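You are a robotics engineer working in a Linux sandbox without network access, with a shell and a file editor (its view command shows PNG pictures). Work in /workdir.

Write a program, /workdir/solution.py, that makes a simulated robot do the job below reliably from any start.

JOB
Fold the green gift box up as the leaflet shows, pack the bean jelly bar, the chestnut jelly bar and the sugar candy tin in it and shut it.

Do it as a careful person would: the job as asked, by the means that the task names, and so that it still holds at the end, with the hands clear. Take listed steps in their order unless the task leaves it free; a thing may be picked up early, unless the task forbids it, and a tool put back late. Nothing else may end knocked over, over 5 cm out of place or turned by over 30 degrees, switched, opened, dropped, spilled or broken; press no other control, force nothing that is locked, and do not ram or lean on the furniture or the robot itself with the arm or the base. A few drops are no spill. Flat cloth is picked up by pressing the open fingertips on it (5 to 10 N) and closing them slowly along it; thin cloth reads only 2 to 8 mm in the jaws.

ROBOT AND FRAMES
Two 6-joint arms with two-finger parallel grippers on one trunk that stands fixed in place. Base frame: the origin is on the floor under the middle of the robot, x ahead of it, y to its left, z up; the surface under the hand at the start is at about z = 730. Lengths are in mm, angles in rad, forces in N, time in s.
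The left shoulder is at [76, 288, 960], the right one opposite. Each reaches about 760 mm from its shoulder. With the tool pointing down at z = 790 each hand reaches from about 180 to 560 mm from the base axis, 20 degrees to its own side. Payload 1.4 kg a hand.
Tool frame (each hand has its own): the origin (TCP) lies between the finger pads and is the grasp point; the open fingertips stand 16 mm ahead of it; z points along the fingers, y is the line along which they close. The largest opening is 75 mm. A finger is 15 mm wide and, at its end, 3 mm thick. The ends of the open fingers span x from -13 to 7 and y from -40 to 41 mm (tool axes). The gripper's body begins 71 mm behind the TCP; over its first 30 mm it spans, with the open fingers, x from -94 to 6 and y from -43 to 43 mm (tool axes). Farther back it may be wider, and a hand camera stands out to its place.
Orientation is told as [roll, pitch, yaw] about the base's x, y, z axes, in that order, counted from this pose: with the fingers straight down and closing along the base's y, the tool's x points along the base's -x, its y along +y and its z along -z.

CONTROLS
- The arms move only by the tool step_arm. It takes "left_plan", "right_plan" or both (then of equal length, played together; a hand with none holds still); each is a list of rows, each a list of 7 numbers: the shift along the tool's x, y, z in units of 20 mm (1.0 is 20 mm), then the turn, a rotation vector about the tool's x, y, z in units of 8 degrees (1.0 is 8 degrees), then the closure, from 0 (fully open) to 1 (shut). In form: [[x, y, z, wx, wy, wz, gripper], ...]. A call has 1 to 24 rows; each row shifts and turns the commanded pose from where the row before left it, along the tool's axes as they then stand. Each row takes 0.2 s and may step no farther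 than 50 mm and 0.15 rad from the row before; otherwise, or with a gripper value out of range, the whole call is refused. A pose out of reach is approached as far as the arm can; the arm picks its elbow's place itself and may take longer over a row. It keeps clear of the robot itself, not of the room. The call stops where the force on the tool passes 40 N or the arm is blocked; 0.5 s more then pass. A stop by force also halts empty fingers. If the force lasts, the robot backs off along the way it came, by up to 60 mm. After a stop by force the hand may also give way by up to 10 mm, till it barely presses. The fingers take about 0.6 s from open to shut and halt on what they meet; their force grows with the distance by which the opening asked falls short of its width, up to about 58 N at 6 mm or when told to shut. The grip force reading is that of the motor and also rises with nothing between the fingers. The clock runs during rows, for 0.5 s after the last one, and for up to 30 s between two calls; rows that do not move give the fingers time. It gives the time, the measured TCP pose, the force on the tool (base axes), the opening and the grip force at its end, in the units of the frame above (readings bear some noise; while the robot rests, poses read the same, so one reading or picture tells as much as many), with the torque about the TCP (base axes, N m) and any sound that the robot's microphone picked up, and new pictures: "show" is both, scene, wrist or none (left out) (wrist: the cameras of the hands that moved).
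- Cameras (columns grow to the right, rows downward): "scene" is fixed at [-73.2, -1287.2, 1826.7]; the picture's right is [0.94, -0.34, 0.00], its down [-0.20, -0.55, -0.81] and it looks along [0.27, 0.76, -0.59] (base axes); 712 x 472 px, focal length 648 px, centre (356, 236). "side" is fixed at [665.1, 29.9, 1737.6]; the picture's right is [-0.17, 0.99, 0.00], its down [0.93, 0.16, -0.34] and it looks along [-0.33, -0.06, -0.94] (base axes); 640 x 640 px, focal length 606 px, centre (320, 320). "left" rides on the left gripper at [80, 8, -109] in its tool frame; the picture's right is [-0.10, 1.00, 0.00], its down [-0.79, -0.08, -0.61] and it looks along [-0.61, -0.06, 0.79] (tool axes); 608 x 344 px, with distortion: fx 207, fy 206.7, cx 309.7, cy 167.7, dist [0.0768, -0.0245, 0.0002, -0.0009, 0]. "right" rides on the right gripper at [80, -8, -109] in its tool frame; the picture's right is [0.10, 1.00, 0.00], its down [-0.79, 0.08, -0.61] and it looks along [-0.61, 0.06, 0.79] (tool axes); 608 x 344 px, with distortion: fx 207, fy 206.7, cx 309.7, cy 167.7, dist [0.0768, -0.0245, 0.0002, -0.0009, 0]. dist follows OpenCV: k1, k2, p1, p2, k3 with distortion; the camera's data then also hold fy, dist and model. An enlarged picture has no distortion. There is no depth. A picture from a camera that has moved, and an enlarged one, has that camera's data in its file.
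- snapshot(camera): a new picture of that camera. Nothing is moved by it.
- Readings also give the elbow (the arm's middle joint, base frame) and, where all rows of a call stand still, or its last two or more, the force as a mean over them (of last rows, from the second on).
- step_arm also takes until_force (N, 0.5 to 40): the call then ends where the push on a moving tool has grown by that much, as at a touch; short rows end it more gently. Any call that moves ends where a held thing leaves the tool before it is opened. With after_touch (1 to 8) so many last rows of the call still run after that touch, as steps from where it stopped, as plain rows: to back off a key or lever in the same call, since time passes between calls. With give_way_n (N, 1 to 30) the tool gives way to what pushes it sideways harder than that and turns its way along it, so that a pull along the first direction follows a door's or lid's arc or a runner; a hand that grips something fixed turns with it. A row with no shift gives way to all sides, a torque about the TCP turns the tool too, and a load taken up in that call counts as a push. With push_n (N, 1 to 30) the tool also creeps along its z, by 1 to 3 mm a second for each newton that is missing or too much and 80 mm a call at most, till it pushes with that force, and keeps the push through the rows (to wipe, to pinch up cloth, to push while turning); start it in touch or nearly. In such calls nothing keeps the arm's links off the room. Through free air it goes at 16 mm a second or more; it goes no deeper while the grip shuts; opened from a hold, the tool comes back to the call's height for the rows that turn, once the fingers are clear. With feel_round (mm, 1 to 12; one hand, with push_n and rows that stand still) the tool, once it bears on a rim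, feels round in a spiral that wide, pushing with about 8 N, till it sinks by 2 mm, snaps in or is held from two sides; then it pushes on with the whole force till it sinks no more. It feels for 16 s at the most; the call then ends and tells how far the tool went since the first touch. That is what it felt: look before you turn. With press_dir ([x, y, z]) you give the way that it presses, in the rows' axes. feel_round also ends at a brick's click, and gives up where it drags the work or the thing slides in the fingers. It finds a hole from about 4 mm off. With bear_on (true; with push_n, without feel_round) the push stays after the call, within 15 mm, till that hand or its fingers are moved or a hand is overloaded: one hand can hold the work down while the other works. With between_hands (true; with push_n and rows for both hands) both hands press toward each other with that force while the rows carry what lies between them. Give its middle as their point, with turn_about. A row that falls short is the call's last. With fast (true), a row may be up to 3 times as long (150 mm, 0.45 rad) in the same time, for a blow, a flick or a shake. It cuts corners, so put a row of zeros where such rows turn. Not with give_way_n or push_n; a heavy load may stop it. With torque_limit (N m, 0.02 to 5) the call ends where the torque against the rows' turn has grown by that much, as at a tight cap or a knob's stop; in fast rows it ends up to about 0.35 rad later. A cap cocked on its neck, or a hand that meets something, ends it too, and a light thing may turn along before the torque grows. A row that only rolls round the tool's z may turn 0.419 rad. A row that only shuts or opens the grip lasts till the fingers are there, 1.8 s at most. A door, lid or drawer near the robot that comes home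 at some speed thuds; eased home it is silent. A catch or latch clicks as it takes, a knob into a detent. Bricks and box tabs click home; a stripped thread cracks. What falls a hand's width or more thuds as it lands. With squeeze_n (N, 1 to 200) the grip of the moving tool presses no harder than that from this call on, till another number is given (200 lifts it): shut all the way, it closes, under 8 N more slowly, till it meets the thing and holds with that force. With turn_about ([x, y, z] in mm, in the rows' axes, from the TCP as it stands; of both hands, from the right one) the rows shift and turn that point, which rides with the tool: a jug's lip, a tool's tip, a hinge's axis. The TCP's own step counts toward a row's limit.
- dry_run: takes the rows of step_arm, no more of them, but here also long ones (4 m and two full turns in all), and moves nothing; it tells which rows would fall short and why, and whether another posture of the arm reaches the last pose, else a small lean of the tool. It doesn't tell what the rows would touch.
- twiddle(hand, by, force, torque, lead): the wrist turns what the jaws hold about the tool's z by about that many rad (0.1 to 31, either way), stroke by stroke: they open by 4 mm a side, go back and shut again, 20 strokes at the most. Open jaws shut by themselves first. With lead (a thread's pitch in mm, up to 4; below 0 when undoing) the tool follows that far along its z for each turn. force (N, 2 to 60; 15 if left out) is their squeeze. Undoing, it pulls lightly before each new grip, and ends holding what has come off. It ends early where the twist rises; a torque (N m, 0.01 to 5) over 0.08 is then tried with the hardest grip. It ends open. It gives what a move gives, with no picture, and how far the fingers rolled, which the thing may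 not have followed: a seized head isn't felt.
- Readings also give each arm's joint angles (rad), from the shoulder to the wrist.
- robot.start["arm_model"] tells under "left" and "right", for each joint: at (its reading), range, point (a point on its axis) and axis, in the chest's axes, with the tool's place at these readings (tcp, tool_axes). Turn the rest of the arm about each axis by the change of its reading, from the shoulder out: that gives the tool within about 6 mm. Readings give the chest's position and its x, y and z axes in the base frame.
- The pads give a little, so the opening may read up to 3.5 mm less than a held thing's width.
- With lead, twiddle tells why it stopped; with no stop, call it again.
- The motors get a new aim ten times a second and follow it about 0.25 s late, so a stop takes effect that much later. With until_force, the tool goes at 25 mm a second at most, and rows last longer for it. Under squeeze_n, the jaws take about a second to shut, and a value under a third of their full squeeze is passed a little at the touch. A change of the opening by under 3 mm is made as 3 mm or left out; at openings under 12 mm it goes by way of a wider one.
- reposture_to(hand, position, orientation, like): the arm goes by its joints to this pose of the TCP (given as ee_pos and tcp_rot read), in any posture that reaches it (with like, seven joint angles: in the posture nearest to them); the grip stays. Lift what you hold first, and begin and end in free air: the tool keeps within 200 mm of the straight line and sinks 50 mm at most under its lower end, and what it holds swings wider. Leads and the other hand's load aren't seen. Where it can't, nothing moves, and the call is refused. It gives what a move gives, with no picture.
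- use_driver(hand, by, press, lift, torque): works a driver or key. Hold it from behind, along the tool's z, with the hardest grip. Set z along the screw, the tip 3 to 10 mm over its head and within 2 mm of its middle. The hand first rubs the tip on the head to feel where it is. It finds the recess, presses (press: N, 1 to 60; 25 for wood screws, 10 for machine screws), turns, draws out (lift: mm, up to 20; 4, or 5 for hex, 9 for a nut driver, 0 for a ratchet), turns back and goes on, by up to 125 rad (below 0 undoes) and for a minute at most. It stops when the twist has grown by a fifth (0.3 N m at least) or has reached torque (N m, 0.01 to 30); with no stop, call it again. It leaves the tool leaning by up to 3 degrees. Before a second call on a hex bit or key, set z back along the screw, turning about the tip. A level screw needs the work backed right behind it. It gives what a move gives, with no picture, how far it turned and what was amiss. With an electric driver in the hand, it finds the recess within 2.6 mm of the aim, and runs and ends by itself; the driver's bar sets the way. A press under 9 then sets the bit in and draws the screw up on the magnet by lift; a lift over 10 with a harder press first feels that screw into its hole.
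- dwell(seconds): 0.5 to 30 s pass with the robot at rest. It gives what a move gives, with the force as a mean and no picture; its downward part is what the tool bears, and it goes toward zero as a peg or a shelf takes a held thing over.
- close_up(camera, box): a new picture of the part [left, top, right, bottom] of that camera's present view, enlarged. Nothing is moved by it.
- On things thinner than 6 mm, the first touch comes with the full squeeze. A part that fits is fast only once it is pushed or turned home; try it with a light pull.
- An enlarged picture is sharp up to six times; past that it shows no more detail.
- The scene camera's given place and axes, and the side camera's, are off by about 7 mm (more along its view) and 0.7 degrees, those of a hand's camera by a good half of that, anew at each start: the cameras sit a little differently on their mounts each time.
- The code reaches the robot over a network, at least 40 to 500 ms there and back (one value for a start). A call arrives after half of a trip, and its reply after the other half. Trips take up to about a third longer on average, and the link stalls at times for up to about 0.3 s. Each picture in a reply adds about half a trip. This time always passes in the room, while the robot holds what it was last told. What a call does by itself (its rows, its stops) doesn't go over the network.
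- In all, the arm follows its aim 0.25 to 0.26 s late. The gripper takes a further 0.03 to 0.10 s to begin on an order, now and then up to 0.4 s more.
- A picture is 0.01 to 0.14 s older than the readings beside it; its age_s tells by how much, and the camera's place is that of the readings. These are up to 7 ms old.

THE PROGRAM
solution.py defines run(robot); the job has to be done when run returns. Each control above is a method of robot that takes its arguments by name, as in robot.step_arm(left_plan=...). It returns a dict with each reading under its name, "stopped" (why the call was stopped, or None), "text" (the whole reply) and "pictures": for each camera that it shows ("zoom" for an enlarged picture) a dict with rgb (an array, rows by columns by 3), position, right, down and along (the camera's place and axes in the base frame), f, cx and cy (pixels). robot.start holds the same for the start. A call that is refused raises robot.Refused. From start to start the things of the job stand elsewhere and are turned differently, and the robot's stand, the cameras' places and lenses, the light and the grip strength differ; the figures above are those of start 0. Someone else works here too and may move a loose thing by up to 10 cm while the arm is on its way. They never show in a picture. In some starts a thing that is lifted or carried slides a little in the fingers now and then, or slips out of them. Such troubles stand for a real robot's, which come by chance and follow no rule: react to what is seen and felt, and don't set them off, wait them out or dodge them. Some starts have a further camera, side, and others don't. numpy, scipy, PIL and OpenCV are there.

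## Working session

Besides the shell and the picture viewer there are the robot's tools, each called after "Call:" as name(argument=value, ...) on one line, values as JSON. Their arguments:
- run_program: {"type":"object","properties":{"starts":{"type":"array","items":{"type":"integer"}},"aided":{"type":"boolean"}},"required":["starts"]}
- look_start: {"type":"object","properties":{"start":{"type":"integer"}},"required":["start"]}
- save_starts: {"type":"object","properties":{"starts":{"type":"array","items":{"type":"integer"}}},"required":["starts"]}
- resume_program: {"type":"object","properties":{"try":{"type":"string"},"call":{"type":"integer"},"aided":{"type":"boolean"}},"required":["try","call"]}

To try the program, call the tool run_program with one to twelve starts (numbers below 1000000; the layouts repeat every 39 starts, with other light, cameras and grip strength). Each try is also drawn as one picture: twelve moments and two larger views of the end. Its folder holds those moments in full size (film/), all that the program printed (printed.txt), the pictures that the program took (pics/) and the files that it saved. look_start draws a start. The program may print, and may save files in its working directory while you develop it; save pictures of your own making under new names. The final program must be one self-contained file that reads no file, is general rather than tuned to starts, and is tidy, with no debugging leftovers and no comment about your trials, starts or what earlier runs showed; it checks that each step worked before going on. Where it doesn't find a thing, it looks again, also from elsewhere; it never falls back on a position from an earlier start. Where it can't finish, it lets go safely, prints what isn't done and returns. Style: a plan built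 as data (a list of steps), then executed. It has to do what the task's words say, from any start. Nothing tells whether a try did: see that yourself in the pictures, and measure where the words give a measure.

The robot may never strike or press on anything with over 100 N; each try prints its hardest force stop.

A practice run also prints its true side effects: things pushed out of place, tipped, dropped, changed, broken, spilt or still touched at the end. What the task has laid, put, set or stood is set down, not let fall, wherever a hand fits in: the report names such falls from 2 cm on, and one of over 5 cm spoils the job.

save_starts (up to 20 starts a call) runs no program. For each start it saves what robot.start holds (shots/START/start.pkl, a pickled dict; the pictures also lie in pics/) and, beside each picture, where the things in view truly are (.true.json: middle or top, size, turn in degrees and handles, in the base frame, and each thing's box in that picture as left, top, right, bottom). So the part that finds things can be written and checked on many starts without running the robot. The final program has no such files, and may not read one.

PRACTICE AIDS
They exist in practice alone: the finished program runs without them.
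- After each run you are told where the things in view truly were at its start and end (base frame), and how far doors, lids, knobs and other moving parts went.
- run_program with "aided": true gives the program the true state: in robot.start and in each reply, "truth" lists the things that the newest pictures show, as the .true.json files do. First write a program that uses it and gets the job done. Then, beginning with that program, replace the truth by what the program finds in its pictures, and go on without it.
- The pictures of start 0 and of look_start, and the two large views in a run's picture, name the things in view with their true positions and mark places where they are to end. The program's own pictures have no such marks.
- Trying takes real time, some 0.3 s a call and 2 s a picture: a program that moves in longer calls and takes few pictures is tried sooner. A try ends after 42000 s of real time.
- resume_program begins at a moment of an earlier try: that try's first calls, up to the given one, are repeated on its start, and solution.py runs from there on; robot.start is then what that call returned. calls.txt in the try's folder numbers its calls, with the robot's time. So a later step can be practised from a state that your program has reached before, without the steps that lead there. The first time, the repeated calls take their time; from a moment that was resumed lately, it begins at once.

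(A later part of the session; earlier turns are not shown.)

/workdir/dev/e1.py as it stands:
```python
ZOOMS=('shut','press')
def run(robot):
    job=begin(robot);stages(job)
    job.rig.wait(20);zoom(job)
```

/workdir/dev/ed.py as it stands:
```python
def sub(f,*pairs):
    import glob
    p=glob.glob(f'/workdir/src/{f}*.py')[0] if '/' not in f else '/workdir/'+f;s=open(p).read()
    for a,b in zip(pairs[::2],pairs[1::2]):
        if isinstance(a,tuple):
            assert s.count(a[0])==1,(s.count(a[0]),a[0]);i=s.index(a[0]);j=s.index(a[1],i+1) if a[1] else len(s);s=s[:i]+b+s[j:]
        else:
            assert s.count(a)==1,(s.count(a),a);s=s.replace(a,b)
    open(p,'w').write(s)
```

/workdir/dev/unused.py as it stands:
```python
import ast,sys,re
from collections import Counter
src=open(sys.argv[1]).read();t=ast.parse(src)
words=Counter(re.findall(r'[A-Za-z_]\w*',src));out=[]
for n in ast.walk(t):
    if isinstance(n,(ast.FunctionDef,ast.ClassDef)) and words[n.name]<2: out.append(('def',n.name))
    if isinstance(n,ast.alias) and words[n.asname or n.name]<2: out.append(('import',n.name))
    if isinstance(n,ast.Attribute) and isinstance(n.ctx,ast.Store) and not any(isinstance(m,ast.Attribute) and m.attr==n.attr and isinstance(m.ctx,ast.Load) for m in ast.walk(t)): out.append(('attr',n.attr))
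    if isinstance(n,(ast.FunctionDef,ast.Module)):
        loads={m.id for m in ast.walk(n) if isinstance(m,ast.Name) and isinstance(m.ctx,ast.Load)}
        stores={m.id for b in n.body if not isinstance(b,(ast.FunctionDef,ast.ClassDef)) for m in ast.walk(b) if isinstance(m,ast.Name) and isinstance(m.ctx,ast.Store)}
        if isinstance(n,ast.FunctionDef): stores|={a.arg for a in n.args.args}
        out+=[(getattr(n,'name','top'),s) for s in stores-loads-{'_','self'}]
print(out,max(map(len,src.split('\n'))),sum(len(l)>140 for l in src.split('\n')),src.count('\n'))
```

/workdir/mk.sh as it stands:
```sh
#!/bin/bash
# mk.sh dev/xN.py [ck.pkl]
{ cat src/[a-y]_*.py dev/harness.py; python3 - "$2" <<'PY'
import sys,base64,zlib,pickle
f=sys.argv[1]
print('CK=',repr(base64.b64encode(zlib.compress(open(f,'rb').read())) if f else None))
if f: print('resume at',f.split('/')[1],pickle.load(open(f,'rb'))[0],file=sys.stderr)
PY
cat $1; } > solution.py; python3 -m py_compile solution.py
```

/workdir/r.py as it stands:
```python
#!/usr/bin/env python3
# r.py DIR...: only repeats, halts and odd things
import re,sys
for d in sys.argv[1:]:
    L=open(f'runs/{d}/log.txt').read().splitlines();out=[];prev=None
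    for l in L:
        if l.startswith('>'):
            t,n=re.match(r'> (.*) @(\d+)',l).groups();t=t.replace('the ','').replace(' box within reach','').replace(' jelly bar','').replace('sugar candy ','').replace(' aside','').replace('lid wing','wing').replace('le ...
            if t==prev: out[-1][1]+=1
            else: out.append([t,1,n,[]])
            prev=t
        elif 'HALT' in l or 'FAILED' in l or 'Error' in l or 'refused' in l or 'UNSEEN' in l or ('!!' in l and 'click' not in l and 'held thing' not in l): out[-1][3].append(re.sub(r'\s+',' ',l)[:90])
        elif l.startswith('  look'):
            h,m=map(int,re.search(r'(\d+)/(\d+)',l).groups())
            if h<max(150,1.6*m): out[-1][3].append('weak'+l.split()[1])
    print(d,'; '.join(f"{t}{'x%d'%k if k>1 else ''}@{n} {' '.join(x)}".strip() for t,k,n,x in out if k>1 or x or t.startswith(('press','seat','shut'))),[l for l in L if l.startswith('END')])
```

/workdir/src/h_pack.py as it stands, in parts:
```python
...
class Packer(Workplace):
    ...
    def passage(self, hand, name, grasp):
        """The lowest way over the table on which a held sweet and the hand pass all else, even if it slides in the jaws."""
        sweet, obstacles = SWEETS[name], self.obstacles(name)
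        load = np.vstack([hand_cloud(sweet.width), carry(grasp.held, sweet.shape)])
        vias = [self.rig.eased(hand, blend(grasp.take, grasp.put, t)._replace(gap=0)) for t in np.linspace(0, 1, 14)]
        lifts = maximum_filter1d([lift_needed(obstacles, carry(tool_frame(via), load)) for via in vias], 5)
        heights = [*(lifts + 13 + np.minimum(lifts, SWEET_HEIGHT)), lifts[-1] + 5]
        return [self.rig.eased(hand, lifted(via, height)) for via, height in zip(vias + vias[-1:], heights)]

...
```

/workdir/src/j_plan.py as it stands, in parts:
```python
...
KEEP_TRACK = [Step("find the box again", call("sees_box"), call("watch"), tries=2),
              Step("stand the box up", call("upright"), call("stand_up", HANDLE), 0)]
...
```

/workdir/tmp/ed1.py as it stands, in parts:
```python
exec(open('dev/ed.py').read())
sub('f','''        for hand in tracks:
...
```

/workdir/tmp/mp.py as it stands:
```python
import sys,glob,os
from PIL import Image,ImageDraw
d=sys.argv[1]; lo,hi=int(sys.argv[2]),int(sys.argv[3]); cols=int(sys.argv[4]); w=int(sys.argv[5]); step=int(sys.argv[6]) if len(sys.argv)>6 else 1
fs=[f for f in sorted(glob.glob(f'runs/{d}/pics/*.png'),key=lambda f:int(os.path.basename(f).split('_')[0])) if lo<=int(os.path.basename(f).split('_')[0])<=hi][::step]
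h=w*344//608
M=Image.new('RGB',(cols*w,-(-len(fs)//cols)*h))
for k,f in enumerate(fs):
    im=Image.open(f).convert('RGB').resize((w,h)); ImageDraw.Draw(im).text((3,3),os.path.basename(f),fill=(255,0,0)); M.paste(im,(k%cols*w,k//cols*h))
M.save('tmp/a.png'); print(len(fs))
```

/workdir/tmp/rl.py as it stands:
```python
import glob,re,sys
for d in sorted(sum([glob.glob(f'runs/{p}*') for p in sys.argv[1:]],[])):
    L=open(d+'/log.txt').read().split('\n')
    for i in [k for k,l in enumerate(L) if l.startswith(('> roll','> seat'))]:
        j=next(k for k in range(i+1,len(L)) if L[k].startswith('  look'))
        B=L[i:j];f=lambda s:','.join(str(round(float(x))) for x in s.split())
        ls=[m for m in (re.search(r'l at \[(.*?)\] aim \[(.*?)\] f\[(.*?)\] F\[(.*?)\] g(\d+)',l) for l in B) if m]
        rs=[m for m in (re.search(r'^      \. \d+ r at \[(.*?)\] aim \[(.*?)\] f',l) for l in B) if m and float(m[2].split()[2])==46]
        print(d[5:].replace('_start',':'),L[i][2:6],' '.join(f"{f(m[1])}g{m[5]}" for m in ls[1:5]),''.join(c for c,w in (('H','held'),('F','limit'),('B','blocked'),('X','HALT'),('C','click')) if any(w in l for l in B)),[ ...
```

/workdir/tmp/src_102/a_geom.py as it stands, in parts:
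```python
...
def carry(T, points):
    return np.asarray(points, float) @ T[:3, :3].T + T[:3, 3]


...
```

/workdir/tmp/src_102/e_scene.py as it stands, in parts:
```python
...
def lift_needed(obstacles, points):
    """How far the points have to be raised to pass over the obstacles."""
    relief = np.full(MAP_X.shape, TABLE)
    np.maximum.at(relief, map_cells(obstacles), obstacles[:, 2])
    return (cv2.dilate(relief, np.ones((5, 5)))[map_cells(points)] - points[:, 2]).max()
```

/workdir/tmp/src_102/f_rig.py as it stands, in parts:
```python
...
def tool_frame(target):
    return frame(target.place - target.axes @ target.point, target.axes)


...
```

```bash
cd /workdir && d=$(ls -d runs/* | tail -1); echo $d; awk '/^> pack/{p=1} !p || !/^      \./' $d/log.txt | cut -c1-170 | head -50
```

```text
runs/111_start33
  look 398 418/89 [448. -98.] -103 d[-1.  1.]0 t35 FW91 WT90 IW90 BW35 FLAP60 LS90 LFE90 LBE91 LW93 RS90 RFE90 RBE92 RW93
  sweet 398 sugar [374. 377.] 13 bench [-176.  447.] (array([-3., 10.]), -78, 0, 739.0)
  zoom 400 ([449.0, -99.0, 765.0], 257.0, 35) WT89 FW89 RS90 LS89 RBE91 LBE91 BW35 RW93 LW92 FLAP61
tipped? 0.8146588043753211 True
> stand the box up @400 t1175
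      . 403 l at [-20. -82.  55.] aim [-20. -82.  55.] f[0. 0. 0.] F[-0. -1.  1.] g44
  zoom 404 ([449.0, -99.0, 765.0], 257.0, 35) WT89 FW89 RS90 LS89 RBE91 LBE91 BW35 RW93 LW92 FLAP61
      . 405 l at [-20. -82.  18.] aim [-20. -82.  20.] f[0. 0. 0.] F[1. 2. 1.] g0
  zoom 406 ([452.0, -87.0, 731.0], 257.0, 0) WT89 FW89 RS90 LS89 RBE91 LBE91 BW37 RW93 LW92 FLAP61
      . 408 l at [-22. -82.  -3.] aim [-17. -82. -29.] f[0. 0. 0.] F[-5. -0.  9.] g0
  zoom 409 ([452.0, -87.0, 731.0], 257.0, 0) WT89 FW89 RS90 LS89 RBE91 LBE91 BW37 RW93 LW92 FLAP61
      . 411 l at [-39. -82.   2.] aim [-40. -82.   4.] f[0. 0. 0.] F[0. 1. 1.] g30
  zoom 412 ([452.0, -87.0, 731.0], 257.0, 0) WT89 FW89 RS90 LS89 RBE91 LBE91 BW37 RW93 LW92 FLAP61
  look 415 645/104 [450. -88.] -102 d[-2. -1.]1 t0 FW90 WT90 IW90 BW36 FLAP61 LS90 LFE90 LBE91 LW92 RS90 RFE90 RBE91 RW92
> lay the box within reach @415 t1209
      . 418 l at [-20. -82.  55.] aim [-20. -82.  55.] f[0. 0. 0.] F[-1. -0.  0.] g43
      . 419 l at [-21. -83.  18.] aim [-20. -82.  20.] f[0. 0. 0.] F[ 0. -1. -1.] g2
      . 421 l at [-190. -153.   19.] aim [-189. -152.   20.] f[0. 0. 0.] F[ 2.  2. -0.] g2
      . 423 l at [-191. -150.   60.] aim [-189. -152.   60.] f[0. 0. 0.] F[ 1. -0. -2.] g30
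  look 426 591/172 [415.  92.] -103 d[-2.  0.]0 t0 FW88 WT90 IW90 BW35 FLAP61 LS90 LFE90 LBE91 LW92 RS90 RFE90 RBE91 RW93
> pack the bean jelly bar @426 t1239
  sweet 430 bean  [298. 319.] 0 bench [-165.  195.] (array([-1.,  0.]), 0, 0, 739.0)
  look 436 188/38 [415.  91.] -103 d[-2. -1.]-0 t0 FW90 WT90 IW90 BW36 FLAP60 LS90 LFE90 LBE90 LW92 RS90 RFE90 RBE91 RW94
  sweet 441 bean  [438.  64.] 167 bench [ 28. -21.] (array([-2., -0.]), 0, 0, 742.0)
  look 444 554/147 [415.  92.] -103 d[-2.  0.]0 t0 FW88 WT90 IW90 BW35 FLAP62 LS90 LFE90 LBE90 LW92 RS90 RFE90 RBE91 RW93
> pack the chestnut jelly bar @444 t1280
  sweet 448 chest [458. 360.] -1 bench [-18. 271.] (array([-3.,  1.]), -1, 0, 739.0)
  look 453 266/74 [415.  91.] -103 d[-2. -1.]0 t0 FW90 WT90 IW90 BW36 FLAP61 LS90 LFE90 LBE90 LW92 RS90 RFE90 RBE91 RW94
  sweet 458 chest [446. 102.] 167 bench [27. 18.] (array([-2., -1.]), 0, 0, 742.0)
  look 461 568/141 [415.  92.] -103 d[-2.  0.]0 t0 FW89 WT90 IW90 BW35 FLAP62 LS90 LFE90 LBE90 LW92 RS90 RFE90 RBE91 RW93
> pack the sugar candy tin @461 t1318
  sweet 465 sugar [375. 368.] 15 bench [-100.  261.] (array([-2.,  1.]), -76, 0, 739.0)
  look 471 430/52 [415.  90.] -103 d[-2. -2.]0 t0 FW89 WT90 IW90 BW36 FLAP60 LS91 LFE90 LBE90 LW112 RS89 RFE90 RBE92 RW93
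  sweet 476 sugar [379.  94.] 13 bench [-36.  -4.] (array([-0., -2.]), -80, 0, 742.0)
  look 479 549/158 [415.  92.] -103 d[-2. -0.]0 t0 FW88 WT90 IW90 BW36 FLAP62 LS90 LFE90 LBE91 LW94 RS90 RFE90 RBE91 RW93
> shut the box @479 t1361
  look 498 464/73 [416.  93.] -103 d[-2.  1.]0 t0 FW90 WT90 IW90 BW87 LID92 FLAP70(87) LS91 LFE90 LBE91 LW94(91) RS91 RFE90 RBE91 RW93
> press the lid home @498 t1424
  look 506 362/73 [416.  94.] -103 d[-2.  2.]0 t0 FW90 WT90 IW90 BW88 LID92 FLAP70(86) LS91 LFE90 LBE91 LW94(91) RS90 RFE90 RBE91 RW93
END @506 t1465
  zoom 507 ([418.0, 92.0, 731.0], 257.0, 0) WT89 FW89 IW90 RS90 RBE89 LBE89 BW87 RW92 LID93 LW91 FLAP86
  zoom 509 ([418.0, 92.0, 731.0], 257.0, 0) WT89 FW89 IW90 RS90 RBE89 LBE89 BW87 RW92 LID93 LW91 FLAP86
```

```bash
cd /workdir && python3 - <<'E'
exec(open('dev/ed.py').read())
sub('h','''        lifts = maximum_filter1d([lift_needed(obstacles, carry(tool_frame(via), load)) for via in vias], 5)
''','''        needs = [lift_needed(obstacles, carry(tool_frame(via), load)) for via in vias]
        lifts = np.maximum.accumulate(maximum_filter1d(needs, 5))
''','''"""The lowest way over the table on which a held sweet and the hand pass all else, even if it slides in the jaws."""''',
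'''"""A low way over the table on which a held sweet and the hand pass all else, even if it slides in the jaws."""''')
E
rm -rf tmp/src_111; cp -r src tmp/src_111; ./mk.sh dev/e1.py
```

```text
(no output)
```

Call:
run_program(starts=[210,213,217,221,224,229], aided=true)

```text
start 210: the program ran to its end; ended at 1345 s after 588 calls; force stops 0; side effects: none; picture: runs/112_start210/film.png
truly, at the start (base frame, mm): green gift box middle [358.0, 36.0, 731.0], turned -58.0 degrees; bean jelly bar middle [359.0, 378.0, 739.0], turned -32.0 degrees; green gift box inside top [359.0, 37.0, 733.0], turned -58.0 degrees; chestnut jelly bar middle [521.0, 300.0, 739.0], turned -160.0 degrees; sugar candy tin middle [410.0, -163.0, 739.0], turned 145.0 degrees; green gift box wall top middle [270.0, -19.0, 731.0], turned to -0.0 degrees (shut 90.0, open 0.0); green gift box front wall middle [291.0, -7.0, 731.0], turned to -0.0 degrees (shut 90.0, open 0.0); green gift box inner wall middle [251.0, -32.0, 731.0], turned to 0.0 degrees (shut 90.0, open 0.0); green gift box left front ear middle [235.0, 79.0, 731.0], turned to -0.0 degrees (shut 90.0, open 0.0); green gift box right front ear middle [344.0, -94.0, 731.0], turned to -0.0 degrees (shut 90.0, open 0.0); green gift box left side middle [303.0, 122.0, 731.0], turned to 0.0 degrees (shut 90.0, open 0.0); green gift box left back ear middle [370.0, 164.0, 731.0], turned to 0.0 degrees (shut 90.0, open 0.0); green gift box left lid wing middle [441.0, 198.0, 731.0], turned to 0.0 degrees (shut 90.0, open 0.0); green gift box right side middle [413.0, -50.0, 731.0], turned to 0.0 degrees (shut 90.0, open 0.0); green gift box back wall middle [425.0, 79.0, 731.0], turned to -0.0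 degrees (shut 90.0, open 0.0); green gift box right back ear middle [479.0, -8.0, 731.0], turned to 0.0 degrees (shut 90.0, open 0.0)
truly, at the end (base frame, mm): green gift box middle [403.0, 101.0, 731.0], turned 166.0 degrees; bean jelly bar middle [423.0, 74.0, 742.0], turned -14.0 degrees; green gift box inside top [402.0, 99.0, 733.0], turned 166.0 degrees; chestnut jelly bar middle [434.0, 112.0, 742.0], turned 166.0 degrees; sugar candy tin middle [362.0, 107.0, 742.0], turned 106.0 degrees; green gift box wall top middle [416.0, 155.0, 772.0], turned to 92.0 degrees (shut 90.0, open 0.0); green gift box lid middle [401.0, 94.0, 772.0], turned to 93.1 degrees (shut 90.0, open 0.0); green gift box lid flap middle [414.0, 147.0, 756.0], turned to 86.2 degrees (shut 90.0, open 0.0); green gift box inner wall middle [415.0, 151.0, 752.0], turned to 87.0 degrees (shut 90.0, open 0.0); green gift box front wall middle [417.0, 158.0, 752.0], turned to 89.3 degrees (shut 90.0, open 0.0); green gift box right lid wing middle [329.0, 114.0, 758.0], turned to 99.4 degrees (shut 90.0, open 0.0); green gift box left back ear middle [446.0, 32.0, 752.0], turned to 89.3 degrees (shut 90.0, open 0.0); green gift box back wall middle [388.0, 42.0, 752.0], turned to 86.9 degrees (shut 90.0, open 0.0); green gift box right side middle [324.0, 120.0, 752.0], turned to 89.4 degrees (shut 90.0, open 0.0); green gift box left front ear middle [471.0, 142.0, 752.0], turned to 89.5 degrees (shut 90.0, open 0.0); green gift box left lid wing middle [476.0, 78.0, 757.0], turned to 90.5 degrees (shut 90.0, open 0.0)
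truly, parts that move: green gift box wall top turns from 90 (shut) to 0 (open) degrees: -0 at the start, -0 to 96.9 on the way, 92 at the end; green gift box front wall turns from 90 (shut) to 0 (open) degrees: -0 at the start, -0 to 90.6 on the way, 89.3 at the end; green gift box inner wall turns from 90 (shut) to 0 (open) degrees: 0 at the start, 0 to 108.8 on the way, 87 at the end; green gift box left front ear turns from 90 (shut) to 0 (open) degrees: -0 at the start, -22.3 to 152.1 on the way, 89.5 at the end; green gift box right front ear turns from 90 (shut) to 0 (open) degrees: -0 at the start, -25.3 to 150.3 on the way, 89.5 at the end; green gift box left side turns from 90 (shut) to 0 (open) degrees: 0 at the start, 0 to 143.8 on the way, 89.6 at the end; green gift box left back ear turns from 90 (shut) to 0 (open) degrees: 0 at the start, -22.3 to 154.8 on the way, 89.3 at the end; green gift box left lid wing turns from 90 (shut) to 0 (open) degrees: 0 at the start, 0 to 151.8 on the way, 90.5 at the end

start 213: the program ran to its end; ended at 1087 s after 513 calls; force stops 0; side effects: none; picture: runs/112_start213/film.png
truly, at the start (base frame, mm): green gift box middle [522.0, 157.0, 731.0], turned -135.0 degrees; bean jelly bar middle [632.0, 342.0, 739.0], turned -128.0 degrees; green gift box inside top [523.0, 155.0, 733.0], turned -135.0 degrees; chestnut jelly bar middle [510.0, 436.0, 739.0], turned 132.0 degrees; sugar candy tin middle [409.0, 4.0, 739.0], turned -54.0 degrees; green gift box inner wall middle [432.0, 247.0, 731.0], turned to 0.0 degrees (shut 90.0, open 0.0); green gift box right front ear middle [392.0, 143.0, 731.0], turned to -0.0 degrees (shut 90.0, open 0.0); green gift box wall top middle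 [449.0, 230.0, 731.0], turned to -0.0 degrees (shut 90.0, open 0.0); green gift box right side middle [450.0, 85.0, 731.0], turned to 0.0 degrees (shut 90.0, open 0.0); green gift box front wall middle [466.0, 213.0, 731.0], turned to -0.0 degrees (shut 90.0, open 0.0); green gift box right back ear middle [506.0, 29.0, 731.0], turned to 0.0 degrees (shut 90.0, open 0.0); green gift box left front ear middle [537.0, 286.0, 731.0], turned to -0.0 degrees (shut 90.0, open 0.0); green gift box right lid wing middle [567.0, -19.0, 731.0], turned to 0.0 degrees (shut 90.0, open 0.0); green gift box left side middle [595.0, 229.0, 731.0], turned to 0.0 degrees (shut 90.0, open 0.0); green gift box back wall middle [578.0, 100.0, 731.0], turned to -0.0 degrees (shut 90.0, open 0.0); green gift box lid middle [631.0, 47.0, 731.0], turned to -0.0 degrees (shut 90.0, open 0.0)
truly, at the end (base frame, mm): green gift box middle [423.0, 103.0, 731.0], turned 167.0 degrees; bean jelly bar middle [440.0, 75.0, 742.0], turned 167.0 degrees; green gift box inside top [423.0, 102.0, 733.0], turned 167.0 degrees; chestnut jelly bar middle [452.0, 113.0, 742.0], turned 167.0 degrees; sugar candy tin middle [383.0, 107.0, 742.0], turned -80.0 degrees; green gift box wall top middle [436.0, 158.0, 772.0], turned to 91.5 degrees (shut 90.0, open 0.0); green gift box lid middle [421.0, 96.0, 772.0], turned to 93.1 degrees (shut 90.0, open 0.0); green gift box lid flap middle [434.0, 150.0, 756.0], turned to 86.2 degrees (shut 90.0, open 0.0); green gift box right front ear middle [381.0, 170.0, 752.0], turned to 89.5 degrees (shut 90.0, open 0.0); green gift box inner wall middle [435.0, 154.0, 752.0], turned to 87.5 degrees (shut 90.0, open 0.0); green gift box front wall middle [436.0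, 161.0, 752.0], turned to 89.3 degrees (shut 90.0, open 0.0); green gift box right lid wing middle [349.0, 115.0, 758.0], turned to 99.9 degrees (shut 90.0, open 0.0); green gift box right side middle [344.0, 122.0, 752.0], turned to 90.0 degrees (shut 90.0, open 0.0); green gift box left back ear middle [467.0, 35.0, 752.0], turned to 89.3 degrees (shut 90.0, open 0.0); green gift box back wall middle [409.0, 45.0, 752.0], turned to 86.9 degrees (shut 90.0, open 0.0); green gift box left front ear middle [490.0, 145.0, 752.0], turned to 89.5 degrees (shut 90.0, open 0.0)
truly, parts that move: green gift box inner wall turns from 90 (shut) to 0 (open) degrees: 0 at the start, 0 to 108.4 on the way, 87.5 at the end; green gift box right front ear turns from 90 (shut) to 0 (open) degrees: -0 at the start, -14.3 to 147.2 on the way, 89.5 at the end; green gift box wall top turns from 90 (shut) to 0 (open) degrees: -0 at the start, -0.1 to 96.9 on the way, 91.5 at the end; green gift box right side turns from 90 (shut) to 0 (open) degrees: 0 at the start, -2.5 to 141.1 on the way, 90 at the end; green gift box front wall turns from 90 (shut) to 0 (open) degrees: -0 at the start, -0 to 91 on the way, 89.3 at the end; green gift box right back ear turns from 90 (shut) to 0 (open) degrees: 0 at the start, -14.3 to 160.3 on the way, 89.3 at the end; green gift box left front ear turns from 90 (shut) to 0 (open) degrees: -0 at the start, -14.3 to 152 on the way, 89.5 at the end; green gift box right lid wing turns from 90 (shut) to 0 (open) degrees: 0 at the start, -0.3 to 168.9 on the way, 99.9 at the end

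start 217: the program ran to its end; ended at 1342 s after 626 calls; force stops 0; side effects: none; picture: runs/112_start217/film.png
truly, at the start (base frame, mm): green gift box middle [313.0, -114.0, 731.0], turned -110.0 degrees; bean jelly bar middle [408.0, 239.0, 739.0], turned 66.0 degrees; green gift box inside top [315.0, -115.0, 733.0], turned -110.0 degrees; chestnut jelly bar middle [461.0, 117.0, 739.0], turned -116.0 degrees; sugar candy tin middle [359.0, -373.0, 739.0], turned -170.0 degrees; green gift box right back ear middle [353.0, -237.0, 731.0], turned to 0.0 degrees (shut 90.0, open 0.0); green gift box right lid wing middle [429.0, -254.0, 731.0], turned to 0.0 degrees (shut 90.0, open 0.0); green gift box left front ear middle [272.0, 10.0, 731.0], turned to -0.0 degrees (shut 90.0, open 0.0); green gift box right side middle [278.0, -210.0, 731.0], turned to 0.0 degrees (shut 90.0, open 0.0); green gift box left side middle [348.0, -18.0, 731.0], turned to 0.0 degrees (shut 90.0, open 0.0); green gift box back wall middle [388.0, -141.0, 731.0], turned to -0.0 degrees (shut 90.0, open 0.0); green gift box lid middle [458.0, -167.0, 731.0], turned to -0.0 degrees (shut 90.0, open 0.0); green gift box left back ear middle [422.0, -45.0, 731.0], turned to 0.0 degrees (shut 90.0, open 0.0); green gift box right front ear middle [202.0, -182.0, 731.0], turned to -0.0 degrees (shut 90.0, open 0.0); green gift box lid flap middle [524.0, -191.0, 731.0], turned to 0.0 degrees (shut 90.0, open 0.0); green gift box front wall middle [238.0, -87.0, 731.0], turned to -0.0 degrees (shut 90.0, open 0.0)
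truly, at the end (base frame, mm): green gift box middle [422.0, 98.0, 731.0], turned 168.0 degrees; bean jelly bar middle [446.0, 71.0, 742.0], turned -12.0 degrees; green gift box inside top [422.0, 97.0, 733.0], turned 168.0 degrees; chestnut jelly bar middle [454.0, 108.0, 742.0], turned 168.0 degrees; sugar candy tin middle [382.0, 104.0, 742.0], turned 149.0 degrees; green gift box wall top middle [434.0, 153.0, 773.0], turned to 87.9 degrees (shut 90.0, open 0.0); green gift box lid middle [421.0, 91.0, 772.0], turned to 93.1 degrees (shut 90.0, open 0.0); green gift box lid flap middle [432.0, 145.0, 756.0], turned to 86.2 degrees (shut 90.0, open 0.0); green gift box right front ear middle [379.0, 164.0, 752.0], turned to 89.5 degrees (shut 90.0, open 0.0); green gift box inner wall middle [433.0, 149.0, 753.0], turned to 91.1 degrees (shut 90.0, open 0.0); green gift box front wall middle [435.0, 156.0, 752.0], turned to 89.3 degrees (shut 90.0, open 0.0); green gift box left back ear middle [468.0, 31.0, 752.0], turned to 89.3 degrees (shut 90.0, open 0.0); green gift box back wall middle [410.0, 39.0, 752.0], turned to 86.9 degrees (shut 90.0, open 0.0); green gift box right lid wing middle [346.0, 109.0, 758.0], turned to 90.8 degrees (shut 90.0, open 0.0); green gift box right side middle [342.0, 115.0, 752.0], turned to 89.5 degrees (shut 90.0, open 0.0); green gift box left front ear middle [489.0, 141.0, 752.0], turned to 89.5 degrees (shut 90.0, open 0.0)
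truly, parts that move: green gift box right back ear turns from 90 (shut) to 0 (open) degrees: 0 at the start, -22.2 to 157.9 on the way, 89.3 at the end; green gift box right lid wing turns from 90 (shut) to 0 (open) degrees: 0 at the start, 0 to 153 on the way, 90.8 at the end; green gift box left front ear turns from 90 (shut) to 0 (open) degrees: -0 at the start, -13.2 to 149.1 on the way, 89.5 at the end; green gift box right side turns from 90 (shut) to 0 (open) degrees: 0 at the start, 0 to 143.8 on the way, 89.5 at the end; green gift box left side turns from 90 (shut) to 0 (open) degrees: 0 at the start, 0 to 140.6 on the way, 89 at the end; green gift box back wall turns from 90 (shut) to 0 (open) degrees: -0 at the start, -2.1 to 90.7 on the way, 86.9 at the end; green gift box lid turns from 90 (shut) to 0 (open) degrees: -0 at the start, -2.5 to 93.1 on the way, 93.1 at the end; green gift box left back ear turns from 90 (shut) to 0 (open) degrees: 0 at the start, -13.1 to 155.4 on the way, 89.3 at the end

start 221: the program ran to its end; ended at 1520 s after 650 calls; force stops 0; side effects: none; picture: runs/112_start221/film.png
truly, at the start (base frame, mm): green gift box middle [379.0, -25.0, 731.0], turned -77.0 degrees; bean jelly bar middle [550.0, 304.0, 739.0], turned -96.0 degrees; green gift box inside top [380.0, -25.0, 733.0], turned -77.0 degrees; chestnut jelly bar middle [386.0, 225.0, 739.0], turned -26.0 degrees; sugar candy tin middle [331.0, -210.0, 739.0], turned 53.0 degrees; green gift box front wall middle [301.0, -43.0, 731.0], turned to -0.0 degrees (shut 90.0, open 0.0); green gift box wall top middle [278.0, -48.0, 731.0], turned to -0.0 degrees (shut 90.0, open 0.0); green gift box right front ear middle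 [322.0, -143.0, 731.0], turned to -0.0 degrees (shut 90.0, open 0.0); green gift box inner wall middle [255.0, -53.0, 731.0], turned to 0.0 degrees (shut 90.0, open 0.0); green gift box right side middle [401.0, -125.0, 731.0], turned to 0.0 degrees (shut 90.0, open 0.0); green gift box left front ear middle [277.0, 56.0, 731.0], turned to -0.0 degrees (shut 90.0, open 0.0); green gift box back wall middle [457.0, -7.0, 731.0], turned to -0.0 degrees (shut 90.0, open 0.0); green gift box left side middle [356.0, 74.0, 731.0], turned to 0.0 degrees (shut 90.0, open 0.0); green gift box right back ear middle [478.0, -107.0, 731.0], turned to 0.0 degrees (shut 90.0, open 0.0); green gift box left back ear middle [433.0, 92.0, 731.0], turned to 0.0 degrees (shut 90.0, open 0.0); green gift box lid middle [529.0, 9.0, 731.0], turned to -0.0 degrees (shut 90.0, open 0.0)
truly, at the end (base frame, mm): green gift box middle [420.0, 103.0, 731.0], turned 168.0 degrees; bean jelly bar middle [441.0, 76.0, 742.0], turned 167.0 degrees; green gift box inside top [420.0, 102.0, 733.0], turned 168.0 degrees; chestnut jelly bar middle [451.0, 115.0, 742.0], turned -13.0 degrees; sugar candy tin middle [382.0, 108.0, 742.0], turned 122.0 degrees; green gift box wall top middle [432.0, 158.0, 772.0], turned to 91.4 degrees (shut 90.0, open 0.0); green gift box lid middle [419.0, 96.0, 772.0], turned to 93.9 degrees (shut 90.0, open 0.0); green gift box lid flap middle [431.0, 150.0, 755.0], turned to 85.4 degrees (shut 90.0, open 0.0); green gift box right front ear middle [378.0, 170.0, 752.0], turned to 89.5 degrees (shut 90.0, open 0.0); green gift box inner wall middle [432.0, 154.0, 752.0], turned to 87.6 degrees (shut 90.0, open 0.0); green gift box front wall middle [433.0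, 161.0, 752.0], turned to 89.3 degrees (shut 90.0, open 0.0); green gift box right lid wing middle [346.0, 115.0, 757.0], turned to 95.7 degrees (shut 90.0, open 0.0); green gift box left back ear middle [465.0, 36.0, 752.0], turned to 89.3 degrees (shut 90.0, open 0.0); green gift box back wall middle [408.0, 45.0, 752.0], turned to 87.0 degrees (shut 90.0, open 0.0); green gift box right side middle [341.0, 121.0, 752.0], turned to 89.5 degrees (shut 90.0, open 0.0); green gift box left front ear middle [487.0, 146.0, 752.0], turned to 89.5 degrees (shut 90.0, open 0.0)
truly, parts that move: green gift box front wall turns from 90 (shut) to 0 (open) degrees: -0 at the start, -0 to 90.6 on the way, 89.3 at the end; green gift box wall top turns from 90 (shut) to 0 (open) degrees: -0 at the start, -0 to 96 on the way, 91.4 at the end; green gift box right front ear turns from 90 (shut) to 0 (open) degrees: -0 at the start, -24.6 to 146.5 on the way, 89.5 at the end; green gift box inner wall turns from 90 (shut) to 0 (open) degrees: 0 at the start, 0 to 109.4 on the way, 87.6 at the end; green gift box right side turns from 90 (shut) to 0 (open) degrees: 0 at the start, 0 to 144.7 on the way, 89.5 at the end; green gift box left front ear turns from 90 (shut) to 0 (open) degrees: -0 at the start, -13.6 to 149.8 on the way, 89.5 at the end; green gift box back wall turns from 90 (shut) to 0 (open) degrees: -0 at the start, -0.4 to 90.7 on the way, 87 at the end; green gift box left side turns from 90 (shut) to 0 (open) degrees: 0 at the start, 0 to 140.7 on the way, 89.3 at the end

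start 224: the program ran to its end; ended at 1317 s after 602 calls; force stops 0; side effects: none; picture: runs/112_start224/film.png
truly, at the start (base frame, mm): green gift box middle [359.0, 82.0, 731.0], turned -81.0 degrees; bean jelly bar middle [470.0, 242.0, 739.0], turned 10.0 degrees; green gift box inside top [361.0, 83.0, 733.0], turned -81.0 degrees; chestnut jelly bar middle [266.0, 238.0, 739.0], turned 26.0 degrees; sugar candy tin middle [436.0, -169.0, 739.0], turned 148.0 degrees; green gift box right front ear middle [294.0, -31.0, 731.0], turned to -0.0 degrees (shut 90.0, open 0.0); green gift box left back ear middle [422.0, 195.0, 731.0], turned to 0.0 degrees (shut 90.0, open 0.0); green gift box left side middle [344.0, 183.0, 731.0], turned to 0.0 degrees (shut 90.0, open 0.0); green gift box right side middle [374.0, -19.0, 731.0], turned to 0.0 degrees (shut 90.0, open 0.0); green gift box wall top middle [257.0, 67.0, 731.0], turned to -0.0 degrees (shut 90.0, open 0.0); green gift box front wall middle [280.0, 71.0, 731.0], turned to -0.0 degrees (shut 90.0, open 0.0); green gift box inner wall middle [233.0, 63.0, 731.0], turned to 0.0 degrees (shut 90.0, open 0.0); green gift box left lid wing middle [500.0, 197.0, 731.0], turned to 0.0 degrees (shut 90.0, open 0.0); green gift box left front ear middle [263.0, 171.0, 731.0], turned to -0.0 degrees (shut 90.0, open 0.0); green gift box right back ear middle [452.0, -7.0, 731.0], turned to 0.0 degrees (shut 90.0, open 0.0); gift box leaflet middle [663.0, 372.0, 863.0], turned -81.0 degrees
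truly, at the end (base frame, mm): green gift box middle [422.0, 108.0, 731.0], turned 168.0 degrees; bean jelly bar middle [442.0, 79.0, 742.0], turned -13.0 degrees; green gift box inside top [422.0, 106.0, 733.0], turned 168.0 degrees; chestnut jelly bar middle [453.0, 118.0, 742.0], turned -12.0 degrees; sugar candy tin middle [382.0, 112.0, 742.0], turned 140.0 degrees; green gift box wall top middle [434.0, 163.0, 773.0], turned to 89.3 degrees (shut 90.0, open 0.0); green gift box lid middle [421.0, 101.0, 772.0], turned to 93.0 degrees (shut 90.0, open 0.0); green gift box lid flap middle [432.0, 154.0, 756.0], turned to 86.2 degrees (shut 90.0, open 0.0); green gift box right front ear middle [379.0, 174.0, 752.0], turned to 89.5 degrees (shut 90.0, open 0.0); green gift box inner wall middle [433.0, 159.0, 752.0], turned to 89.8 degrees (shut 90.0, open 0.0); green gift box front wall middle [434.0, 166.0, 752.0], turned to 89.3 degrees (shut 90.0, open 0.0); green gift box right lid wing middle [347.0, 119.0, 758.0], turned to 95.7 degrees (shut 90.0, open 0.0); green gift box right side middle [342.0, 125.0, 752.0], turned to 89.6 degrees (shut 90.0, open 0.0); green gift box left back ear middle [468.0, 41.0, 752.0], turned to 89.3 degrees (shut 90.0, open 0.0); green gift box back wall middle [410.0, 49.0, 752.0], turned to 86.9 degrees (shut 90.0, open 0.0); green gift box left front ear middle [489.0, 151.0, 752.0], turned to 89.5 degrees (shut 90.0, open 0.0)
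truly, parts that move: green gift box right front ear turns from 90 (shut) to 0 (open) degrees: -0 at the start, -21.7 to 146.1 on the way, 89.5 at the end; green gift box left back ear turns from 90 (shut) to 0 (open) degrees: 0 at the start, -18.4 to 157.9 on the way, 89.3 at the end; green gift box left side turns from 90 (shut) to 0 (open) degrees: 0 at the start, 0 to 142.4 on the way, 89 at the end; green gift box right side turns from 90 (shut) to 0 (open) degrees: 0 at the start, 0 to 143.6 on the way, 89.6 at the end; green gift box wall top turns from 90 (shut) to 0 (open) degrees: -0 at the start, -0 to 96.8 on the way, 89.3 at the end; green gift box front wall turns from 90 (shut) to 0 (open) degrees: -0 at the start, -0 to 90.6 on the way, 89.3 at the end; green gift box inner wall turns from 90 (shut) to 0 (open) degrees: 0 at the start, 0 to 109.5 on the way, 89.8 at the end; green gift box left lid wing turns from 90 (shut) to 0 (open) degrees: 0 at the start, -0.1 to 166.4 on the way, 98.5 at the end

start 229: the program ran to its end; ended at 1180 s after 557 calls; force stops 0; side effects: none; picture: runs/112_start229/film.png
truly, at the start (base frame, mm): green gift box middle [412.0, -14.0, 731.0], turned -61.0 degrees; bean jelly bar middle [334.0, 338.0, 739.0], turned 130.0 degrees; green gift box inside top [413.0, -13.0, 733.0], turned -61.0 degrees; chestnut jelly bar middle [373.0, 167.0, 739.0], turned 5.0 degrees; sugar candy tin middle [373.0, -200.0, 739.0], turned -129.0 degrees; green gift box left back ear middle [431.0, 113.0, 731.0], turned to 0.0 degrees (shut 90.0, open 0.0); green gift box left side middle [362.0, 75.0, 731.0], turned to 0.0 degrees (shut 90.0, open 0.0); green gift box inner wall middle [301.0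, -76.0, 731.0], turned to 0.0 degrees (shut 90.0, open 0.0); green gift box wall top middle [321.0, -65.0, 731.0], turned to -0.0 degrees (shut 90.0, open 0.0); green gift box front wall middle [342.0, -53.0, 731.0], turned to -0.0 degrees (shut 90.0, open 0.0); green gift box right front ear middle [390.0, -143.0, 731.0], turned to -0.0 degrees (shut 90.0, open 0.0); green gift box left lid wing middle [504.0, 142.0, 731.0], turned to 0.0 degrees (shut 90.0, open 0.0); green gift box left front ear middle [291.0, 35.0, 731.0], turned to -0.0 degrees (shut 90.0, open 0.0); green gift box right side middle [461.0, -103.0, 731.0], turned to 0.0 degrees (shut 90.0, open 0.0); green gift box back wall middle [481.0, 25.0, 731.0], turned to -0.0 degrees (shut 90.0, open 0.0); green gift box lid middle [546.0, 61.0, 731.0], turned to -0.0 degrees (shut 90.0, open 0.0)
truly, at the end (base frame, mm): green gift box middle [423.0, 105.0, 731.0], turned 168.0 degrees; bean jelly bar middle [441.0, 77.0, 742.0], turned 167.0 degrees; green gift box inside top [423.0, 103.0, 733.0], turned 168.0 degrees; chestnut jelly bar middle [454.0, 116.0, 742.0], turned -13.0 degrees; green gift box wall top middle [435.0, 159.0, 772.0], turned to 91.9 degrees (shut 90.0, open 0.0); green gift box lid middle [422.0, 98.0, 772.0], turned to 93.2 degrees (shut 90.0, open 0.0); green gift box lid flap middle [433.0, 151.0, 756.0], turned to 86.2 degrees (shut 90.0, open 0.0); green gift box inner wall middle [434.0, 156.0, 752.0], turned to 87.1 degrees (shut 90.0, open 0.0); green gift box front wall middle [436.0, 163.0, 752.0], turned to 89.3 degrees (shut 90.0, open 0.0); green gift box right lid wing middle [348.0, 116.0, 758.0], turned to 93.4 degrees (shut 90.0, open 0.0); green gift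 box right side middle [343.0, 122.0, 752.0], turned to 89.8 degrees (shut 90.0, open 0.0); green gift box left back ear middle [468.0, 37.0, 752.0], turned to 89.3 degrees (shut 90.0, open 0.0); green gift box back wall middle [410.0, 46.0, 752.0], turned to 86.9 degrees (shut 90.0, open 0.0); green gift box left front ear middle [490.0, 147.0, 752.0], turned to 89.5 degrees (shut 90.0, open 0.0); green gift box right back ear middle [354.0, 62.0, 752.0], turned to 89.3 degrees (shut 90.0, open 0.0); green gift box left lid wing middle [497.0, 84.0, 757.0], turned to 91.9 degrees (shut 90.0, open 0.0)
truly, parts that move: green gift box left back ear turns from 90 (shut) to 0 (open) degrees: 0 at the start, -12.2 to 158.2 on the way, 89.3 at the end; green gift box left side turns from 90 (shut) to 0 (open) degrees: 0 at the start, 0 to 140.1 on the way, 89.4 at the end; green gift box inner wall turns from 90 (shut) to 0 (open) degrees: 0 at the start, 0 to 110.2 on the way, 87.1 at the end; green gift box wall top turns from 90 (shut) to 0 (open) degrees: -0 at the start, -0.1 to 96.8 on the way, 91.9 at the end; green gift box front wall turns from 90 (shut) to 0 (open) degrees: -0 at the start, -0 to 90.6 on the way, 89.3 at the end; green gift box right front ear turns from 90 (shut) to 0 (open) degrees: -0 at the start, -19 to 145.9 on the way, 89.5 at the end; green gift box left lid wing turns from 90 (shut) to 0 (open) degrees: 0 at the start, 0 to 154.3 on the way, 91.9 at the end; green gift box left front ear turns from 90 (shut) to 0 (open) degrees: -0 at the start, -12.2 to 149.2 on the way, 89.5 at the end
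```

```bash
cd /workdir && ./r.py $(cd runs; ls -d 112_*); python3 tmp/rl.py 112; for d in runs/112_*; do echo $d; tail -1 $d/log.txt | cut -c1-160; grep "sweet" $d/log.txt | tail -3 | cut -c1-120;  done
```

```text
112_start210 set tinx2@37; layx3@60; fold Lwing@292  !! 304 left hand out of reach, approached as far as the arm can: row 5 (row 5: the arm wo  !! 305 left hand out of reach, approached as far as the arm can: row 1 (row 1: the arm wo  !! 306 left hand out of reach, approached as far as the arm can: row 1 (row 1: the arm wo  !! 307 left hand out of reach, approached as far as the arm can: row 1 (row 1: the arm wo  HALT 307 a pose was out of reach; pack tinx2@409  HALT 415 the sugar candy tin is not in the jaws; shut box@444; press lid home@474 ['END @484 t1319']
112_start213 layx3@48; fold Lwing@251  !! 260 right hand out of reach, approached as far as the arm can: row 3 (row 3: the arm w; shut box@387; press lid home@417 ['END @427 t1060']
112_start217 set tinx2@48; layx3@72; loosen Lsidex3@100; pack chestnutx2@428  HALT 434 the chestnut jelly bar is not in the jaws; shut box@473; press lid home@505 ['END @515 t1318']
112_start221 set tinx2@37; layx6@60; fold Rwingx2@328; pack beanx2@407  HALT 414 stopped in row 18 (left hand): the held thing left the tool; the commanded pose   HALT 428 the bean jelly bar is not where it was; shut box@486; press lid home@518 ['END @528 t1494']
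112_start224 set beanx2@26  HALT 32 the bean jelly bar is not in the jaws; set tinx2@57; layx3@80; shut box@459; press lid home@489 ['END @499 t1289']
112_start229 set tinx2@37; layx4@60; shut box@423; press lid home@453 ['END @463 t1152']
112:210 roll -29,45,35g41 -50,44,66g27 -37,45,10g25 -47,46,10g9 C ['42'] [394.  70.] -75 FW90 WT50(92)
112:213 roll -27,44,41g40 -51,45,67g27 -37,45,10g24 -49,45,10g9 C ['41'] [414.  72.] -73 FW90 WT50(92)
112:217 roll -28,46,39g40 -52,45,67g28 -37,46,8g23 -51,46,9g9 HC ['42', '41'] [394.  68.] -74 FW89 WT48(88)
112:221 roll -26,46,39g40 -50,45,69g29 -37,46,8g23 -51,44,8g9 HC ['44'] [390.  74.] -75 FW89 WT47(92)
112:224 roll -30,45,38g40 -52,45,68g28 -38,46,9g24 -51,45,10g9 C ['41', '41'] [384.  72.] -74 FW90 WT49(89)
112:229 roll -26,44,39g41 -50,43,68g27 -37,44,9g25 -48,43,9g9 C ['41', '40'] [393.  72.] -76 FW90 WT49(92)
runs/112_start210
  zoom 487 ([403.0, 101.0, 731.0], 256.0, 0) WT92 FW89 IW87 LFE90 LBE89 LW90 RS89 BW87 LID93 FLAP86 RW99
  sweet 427 sugar [317. 372.] 134 bench [-161.  242.] (array([14.,  1.]), 2, 0, 739.0)
  sweet 430 sugar [317. 372.] 102 bench [-161.  242.] (array([14.,  1.]), -30, 0, 739.0)
  sweet 441 sugar [377. 104.] 96 bench [-39.  -4.] (array([15., -3.]), -10, 0, 742.0)
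runs/112_start213
  zoom 430 ([423.0, 103.0, 731.0], 257.0, 0) IW88 RFE90 WT92 RS90 FW89 LFE90 RW100 BW87 LID93 LBE89 FLAP86
  sweet 367 chest [453. 113.] 166 bench [27. 15.] (array([1., 0.]), -1, 0, 742.0)
  sweet 374 sugar [387. 321.] 70 bench [-84. 202.] (array([1., 3.]), -53, 0, 739.0)
  sweet 384 sugar [385. 108.] 24 bench [-37.  -5.] (array([2., 1.]), -76, 0, 742.0)
runs/112_start217
  zoom 518 ([422.0, 98.0, 731.0], 258.0, 0) RW91 LFE90 RS90 BW87 LID93 LBE89 RFE90 FLAP86 FW89 WT88 IW91
  sweet 453 chest [448. 107.] 168 bench [27. 17.] (array([-5.,  1.]), 0, 0, 742.0)
  sweet 460 sugar [292. 309.] 12 bench [-164.  183.] (array([-5.,  1.]), 19, 0, 739.0)
  sweet 470 sugar [378. 101.] 99 bench [-40.  -2.] (array([-3., -1.]), -50, 0, 742.0)
runs/112_start221
  zoom 531 ([420.0, 103.0, 731.0], 258.0, 0) FW89 WT91 RFE90 IW88 RS90 LFE90 BW87 LBE89 LID94 RW96 FLAP85
  sweet 466 chest [449. 113.] 167 bench [27. 17.] (array([-1., -1.]), 0, 0, 742.0)
  sweet 473 sugar [436. 341.] 123 bench [-34. 235.] (array([-1.,  2.]), -15, 0, 739.0)
  sweet 483 sugar [382. 106.] 12 bench [-37.  -5.] (array([ 1., -1.]), 70, 0, 742.0)
runs/112_start224
  zoom 502 ([422.0, 108.0, 731.0], 258.0, 0) RFE90 LBE89 RS90 WT89 FW89 IW90 LFE90 BW87 LID93 RW96 FLAP86
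  sweet 438 chest [448. 117.] 168 bench [27. 15.] (array([-5., -0.]), 0, 0, 742.0)
  sweet 445 sugar [352. 389.] 90 bench [-123.  262.] (array([-1.,  1.]), -62, 0, 739.0)
  sweet 456 sugar [380. 110.] 45 bench [-39.  -4.] (array([-1., -1.]), 85, 0, 742.0)
runs/112_start229
  zoom 466 ([423.0, 105.0, 731.0], 258.0, 0) LBE89 IW87 WT92 FW89 LFE90 RS90 BW87 LID93 RBE89 FLAP86 RW93
  sweet 402 chest [450. 116.] 167 bench [28. 18.] (array([-3.,  1.]), 0, 0, 742.0)
  sweet 409 sugar [520. 349.] 124 bench [ 50. 260.] (array([-5.,  2.]), 64, 0, 739.0)
  sweet 420 sugar [378. 109.] -2 bench [-40.  -3.] (array([-3.,  0.]), -46, 0, 742.0)
```

```bash
cd /workdir && awk '/^> pack the bean/{p=1} /^> pack the chest/{p=0} p' runs/112_start221/log.txt | cut -c1-190; cat runs/112_start221/printed.txt; python3 tmp/mp.py 112_start221 0 0 1 100 >/dev/null; ls runs/112_start221 | grep "look_4[12]"
```

```text
> pack the bean jelly bar @407 t1166
      . 410 l at [-229.   85.   68.] aim [-228.   83.   65.] f[0. 0. 0.] F[ 0.  0. -0.] g75
  sweet 411 bean  [551. 304.] 84 bench [ 86. 223.] (array([1., 0.]), 0, 0, 739.0)
      . 412 l at [-220.   85.    4.] aim [-220.   86.    5.] f[0. 0. 0.] F[ 1. -5.  0.] g54
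      . 413 l at [-220.   84.    2.] aim [-220.   86.    5.] f[0. 0. 0.] F[-0. -1.  0.] g30
   !! 414 stopped in row 18 (left hand): the held thing left the tool; the commanded pose is now the measured one
   HALT 414 stopped in row 18 (left hand): the held thing left the tool; the commanded pose is now the measured one
      . 415 l at [-98.  54.  79.] aim [-99.  53.  78.] f[0. 0. 0.] F[-0. -1.  0.] g10 | r at [383.   2. 190.] aim [383.   3. 190.] f[0. 0. 0.] F[-0. -2. -0.] g75
  look 421 658/131 [418. 104.] -102 d[-2.  2.]-0 t0 FW90 WT90 IW90 BW35(40) LID8(1) FLAP58(60) LS90 LFE90 LBE91 LW88(90) RS90 RFE90 RBE90 RW98
> pack the bean jelly bar @421 t1210
      . 424 l at [-221.   88.   67.] aim [-221.   86.   65.] f[0. 0. 0.] F[ 0. -2.  0.] g73
      . 427 l at [-222.   87.  117.] aim [-222.   87.  115.] f[0. 0. 0.] F[ 0. -0. -1.] g73
   HALT 428 the bean jelly bar is not where it was
      . 429 l at [-222.   86.  117.] aim [-222.   87.  117.] f[0. 0. 0.] F[ 1. -1. -0.] g73 | r at [382.   1. 189.] aim [382.   2. 190.] f[0. 0. 0.] F[-0.  1.  0.] g75
  look 433 667/123 [418. 104.] -102 d[-2.  2.]-0 t0 FW90 WT90 IW90 BW35(40) LID8(1) FLAP58 LS90 LFE90 LBE90 LW88(90) RS90 RFE90 RBE91 RW98
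> find the bean jelly bar @433 t1242
  sweet 436 bean  [502. 198.] 38 bench [ 62. 111.] (array([ 2., -1.]), 0, 0, 739.0)
> pack the bean jelly bar @436 t1251
      . 438 l at [-108.   61.   66.] aim [-108.   60.   65.] f[0. 0. 0.] F[ 0.  0. -0.] g73
  sweet 439 bean  [500. 201.] 37 bench [ 59. 112.] (array([0., 2.]), -1, 0, 739.0)
      . 440 l at [-111.   56.    4.] aim [-110.   57.    5.] f[0. 0. 0.] F[ 0. -7.  2.] g54
      . 441 l at [-111.   55.    2.] aim [-110.   57.    5.] f[0. 0. 0.] F[ 0. -2.  1.] g30
      . 442 l at [24. 23. 55.] aim [23. 24. 55.] f[0. 0. 0.] F[-0. -0.  1.] g30
  look 444 297/73 [419. 103.] -103 d[-1.  1.]-1 t0 FW92(89) WT90 IW90 BW39 FLAP59 LS90 LFE90 LBE90 LW92 RS90 RFE90 RBE89 RW99
      . 445 l at [24. 24. 54.] aim [23. 24. 54.] f[0. 0. 0.] F[-1. -0. -0.] g30
      . 446 l at [24. 21.  5.] aim [23. 24.  8.] f[-0.  0. -1.] F[-1. -5.  2.] g30
      . 447 l at [24. 23.  7.] aim [23. 24.  8.] f[0. 0. 0.] F[ 1. -0. -0.] g37
      . 448 l at [23. 23. 80.] aim [23. 24. 80.] f[0. 0. 0.] F[ 2.  6. -1.] g73
  sweet 449 bean  [440.  74.] 167 bench [ 27. -24.] (array([ 0., -1.]), 0, 0, 742.0)
  look 452 664/128 [419. 104.] -102 d[-1.  2.]-0 t0 FW89 WT90 IW90 BW39 FLAP59 LS90 LFE90 LBE91 LW90 RS90 RFE90 RBE90 RW97
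look_411.jpg
look_421.jpg
look_425.jpg
look_428.jpg
```

```bash
cd /workdir && cat src/[a-y]_*.py > solution.py && python3 -m py_compile solution.py && python3 dev/unused.py solution.py; cp solution.py tmp/final_113.py; ls runs shots | grep -o "[0-9]*$" | sort -nu | tail -5; grep -n -i "start [0-9]\|trial\|run [0-9]\|debug\|truth" solution.py | head
```

```text
[('def', 'run')] 163 5 1944
213
217
221
224
229
219:    """One arm, with the errors that lie between its readings and the truth."""
```

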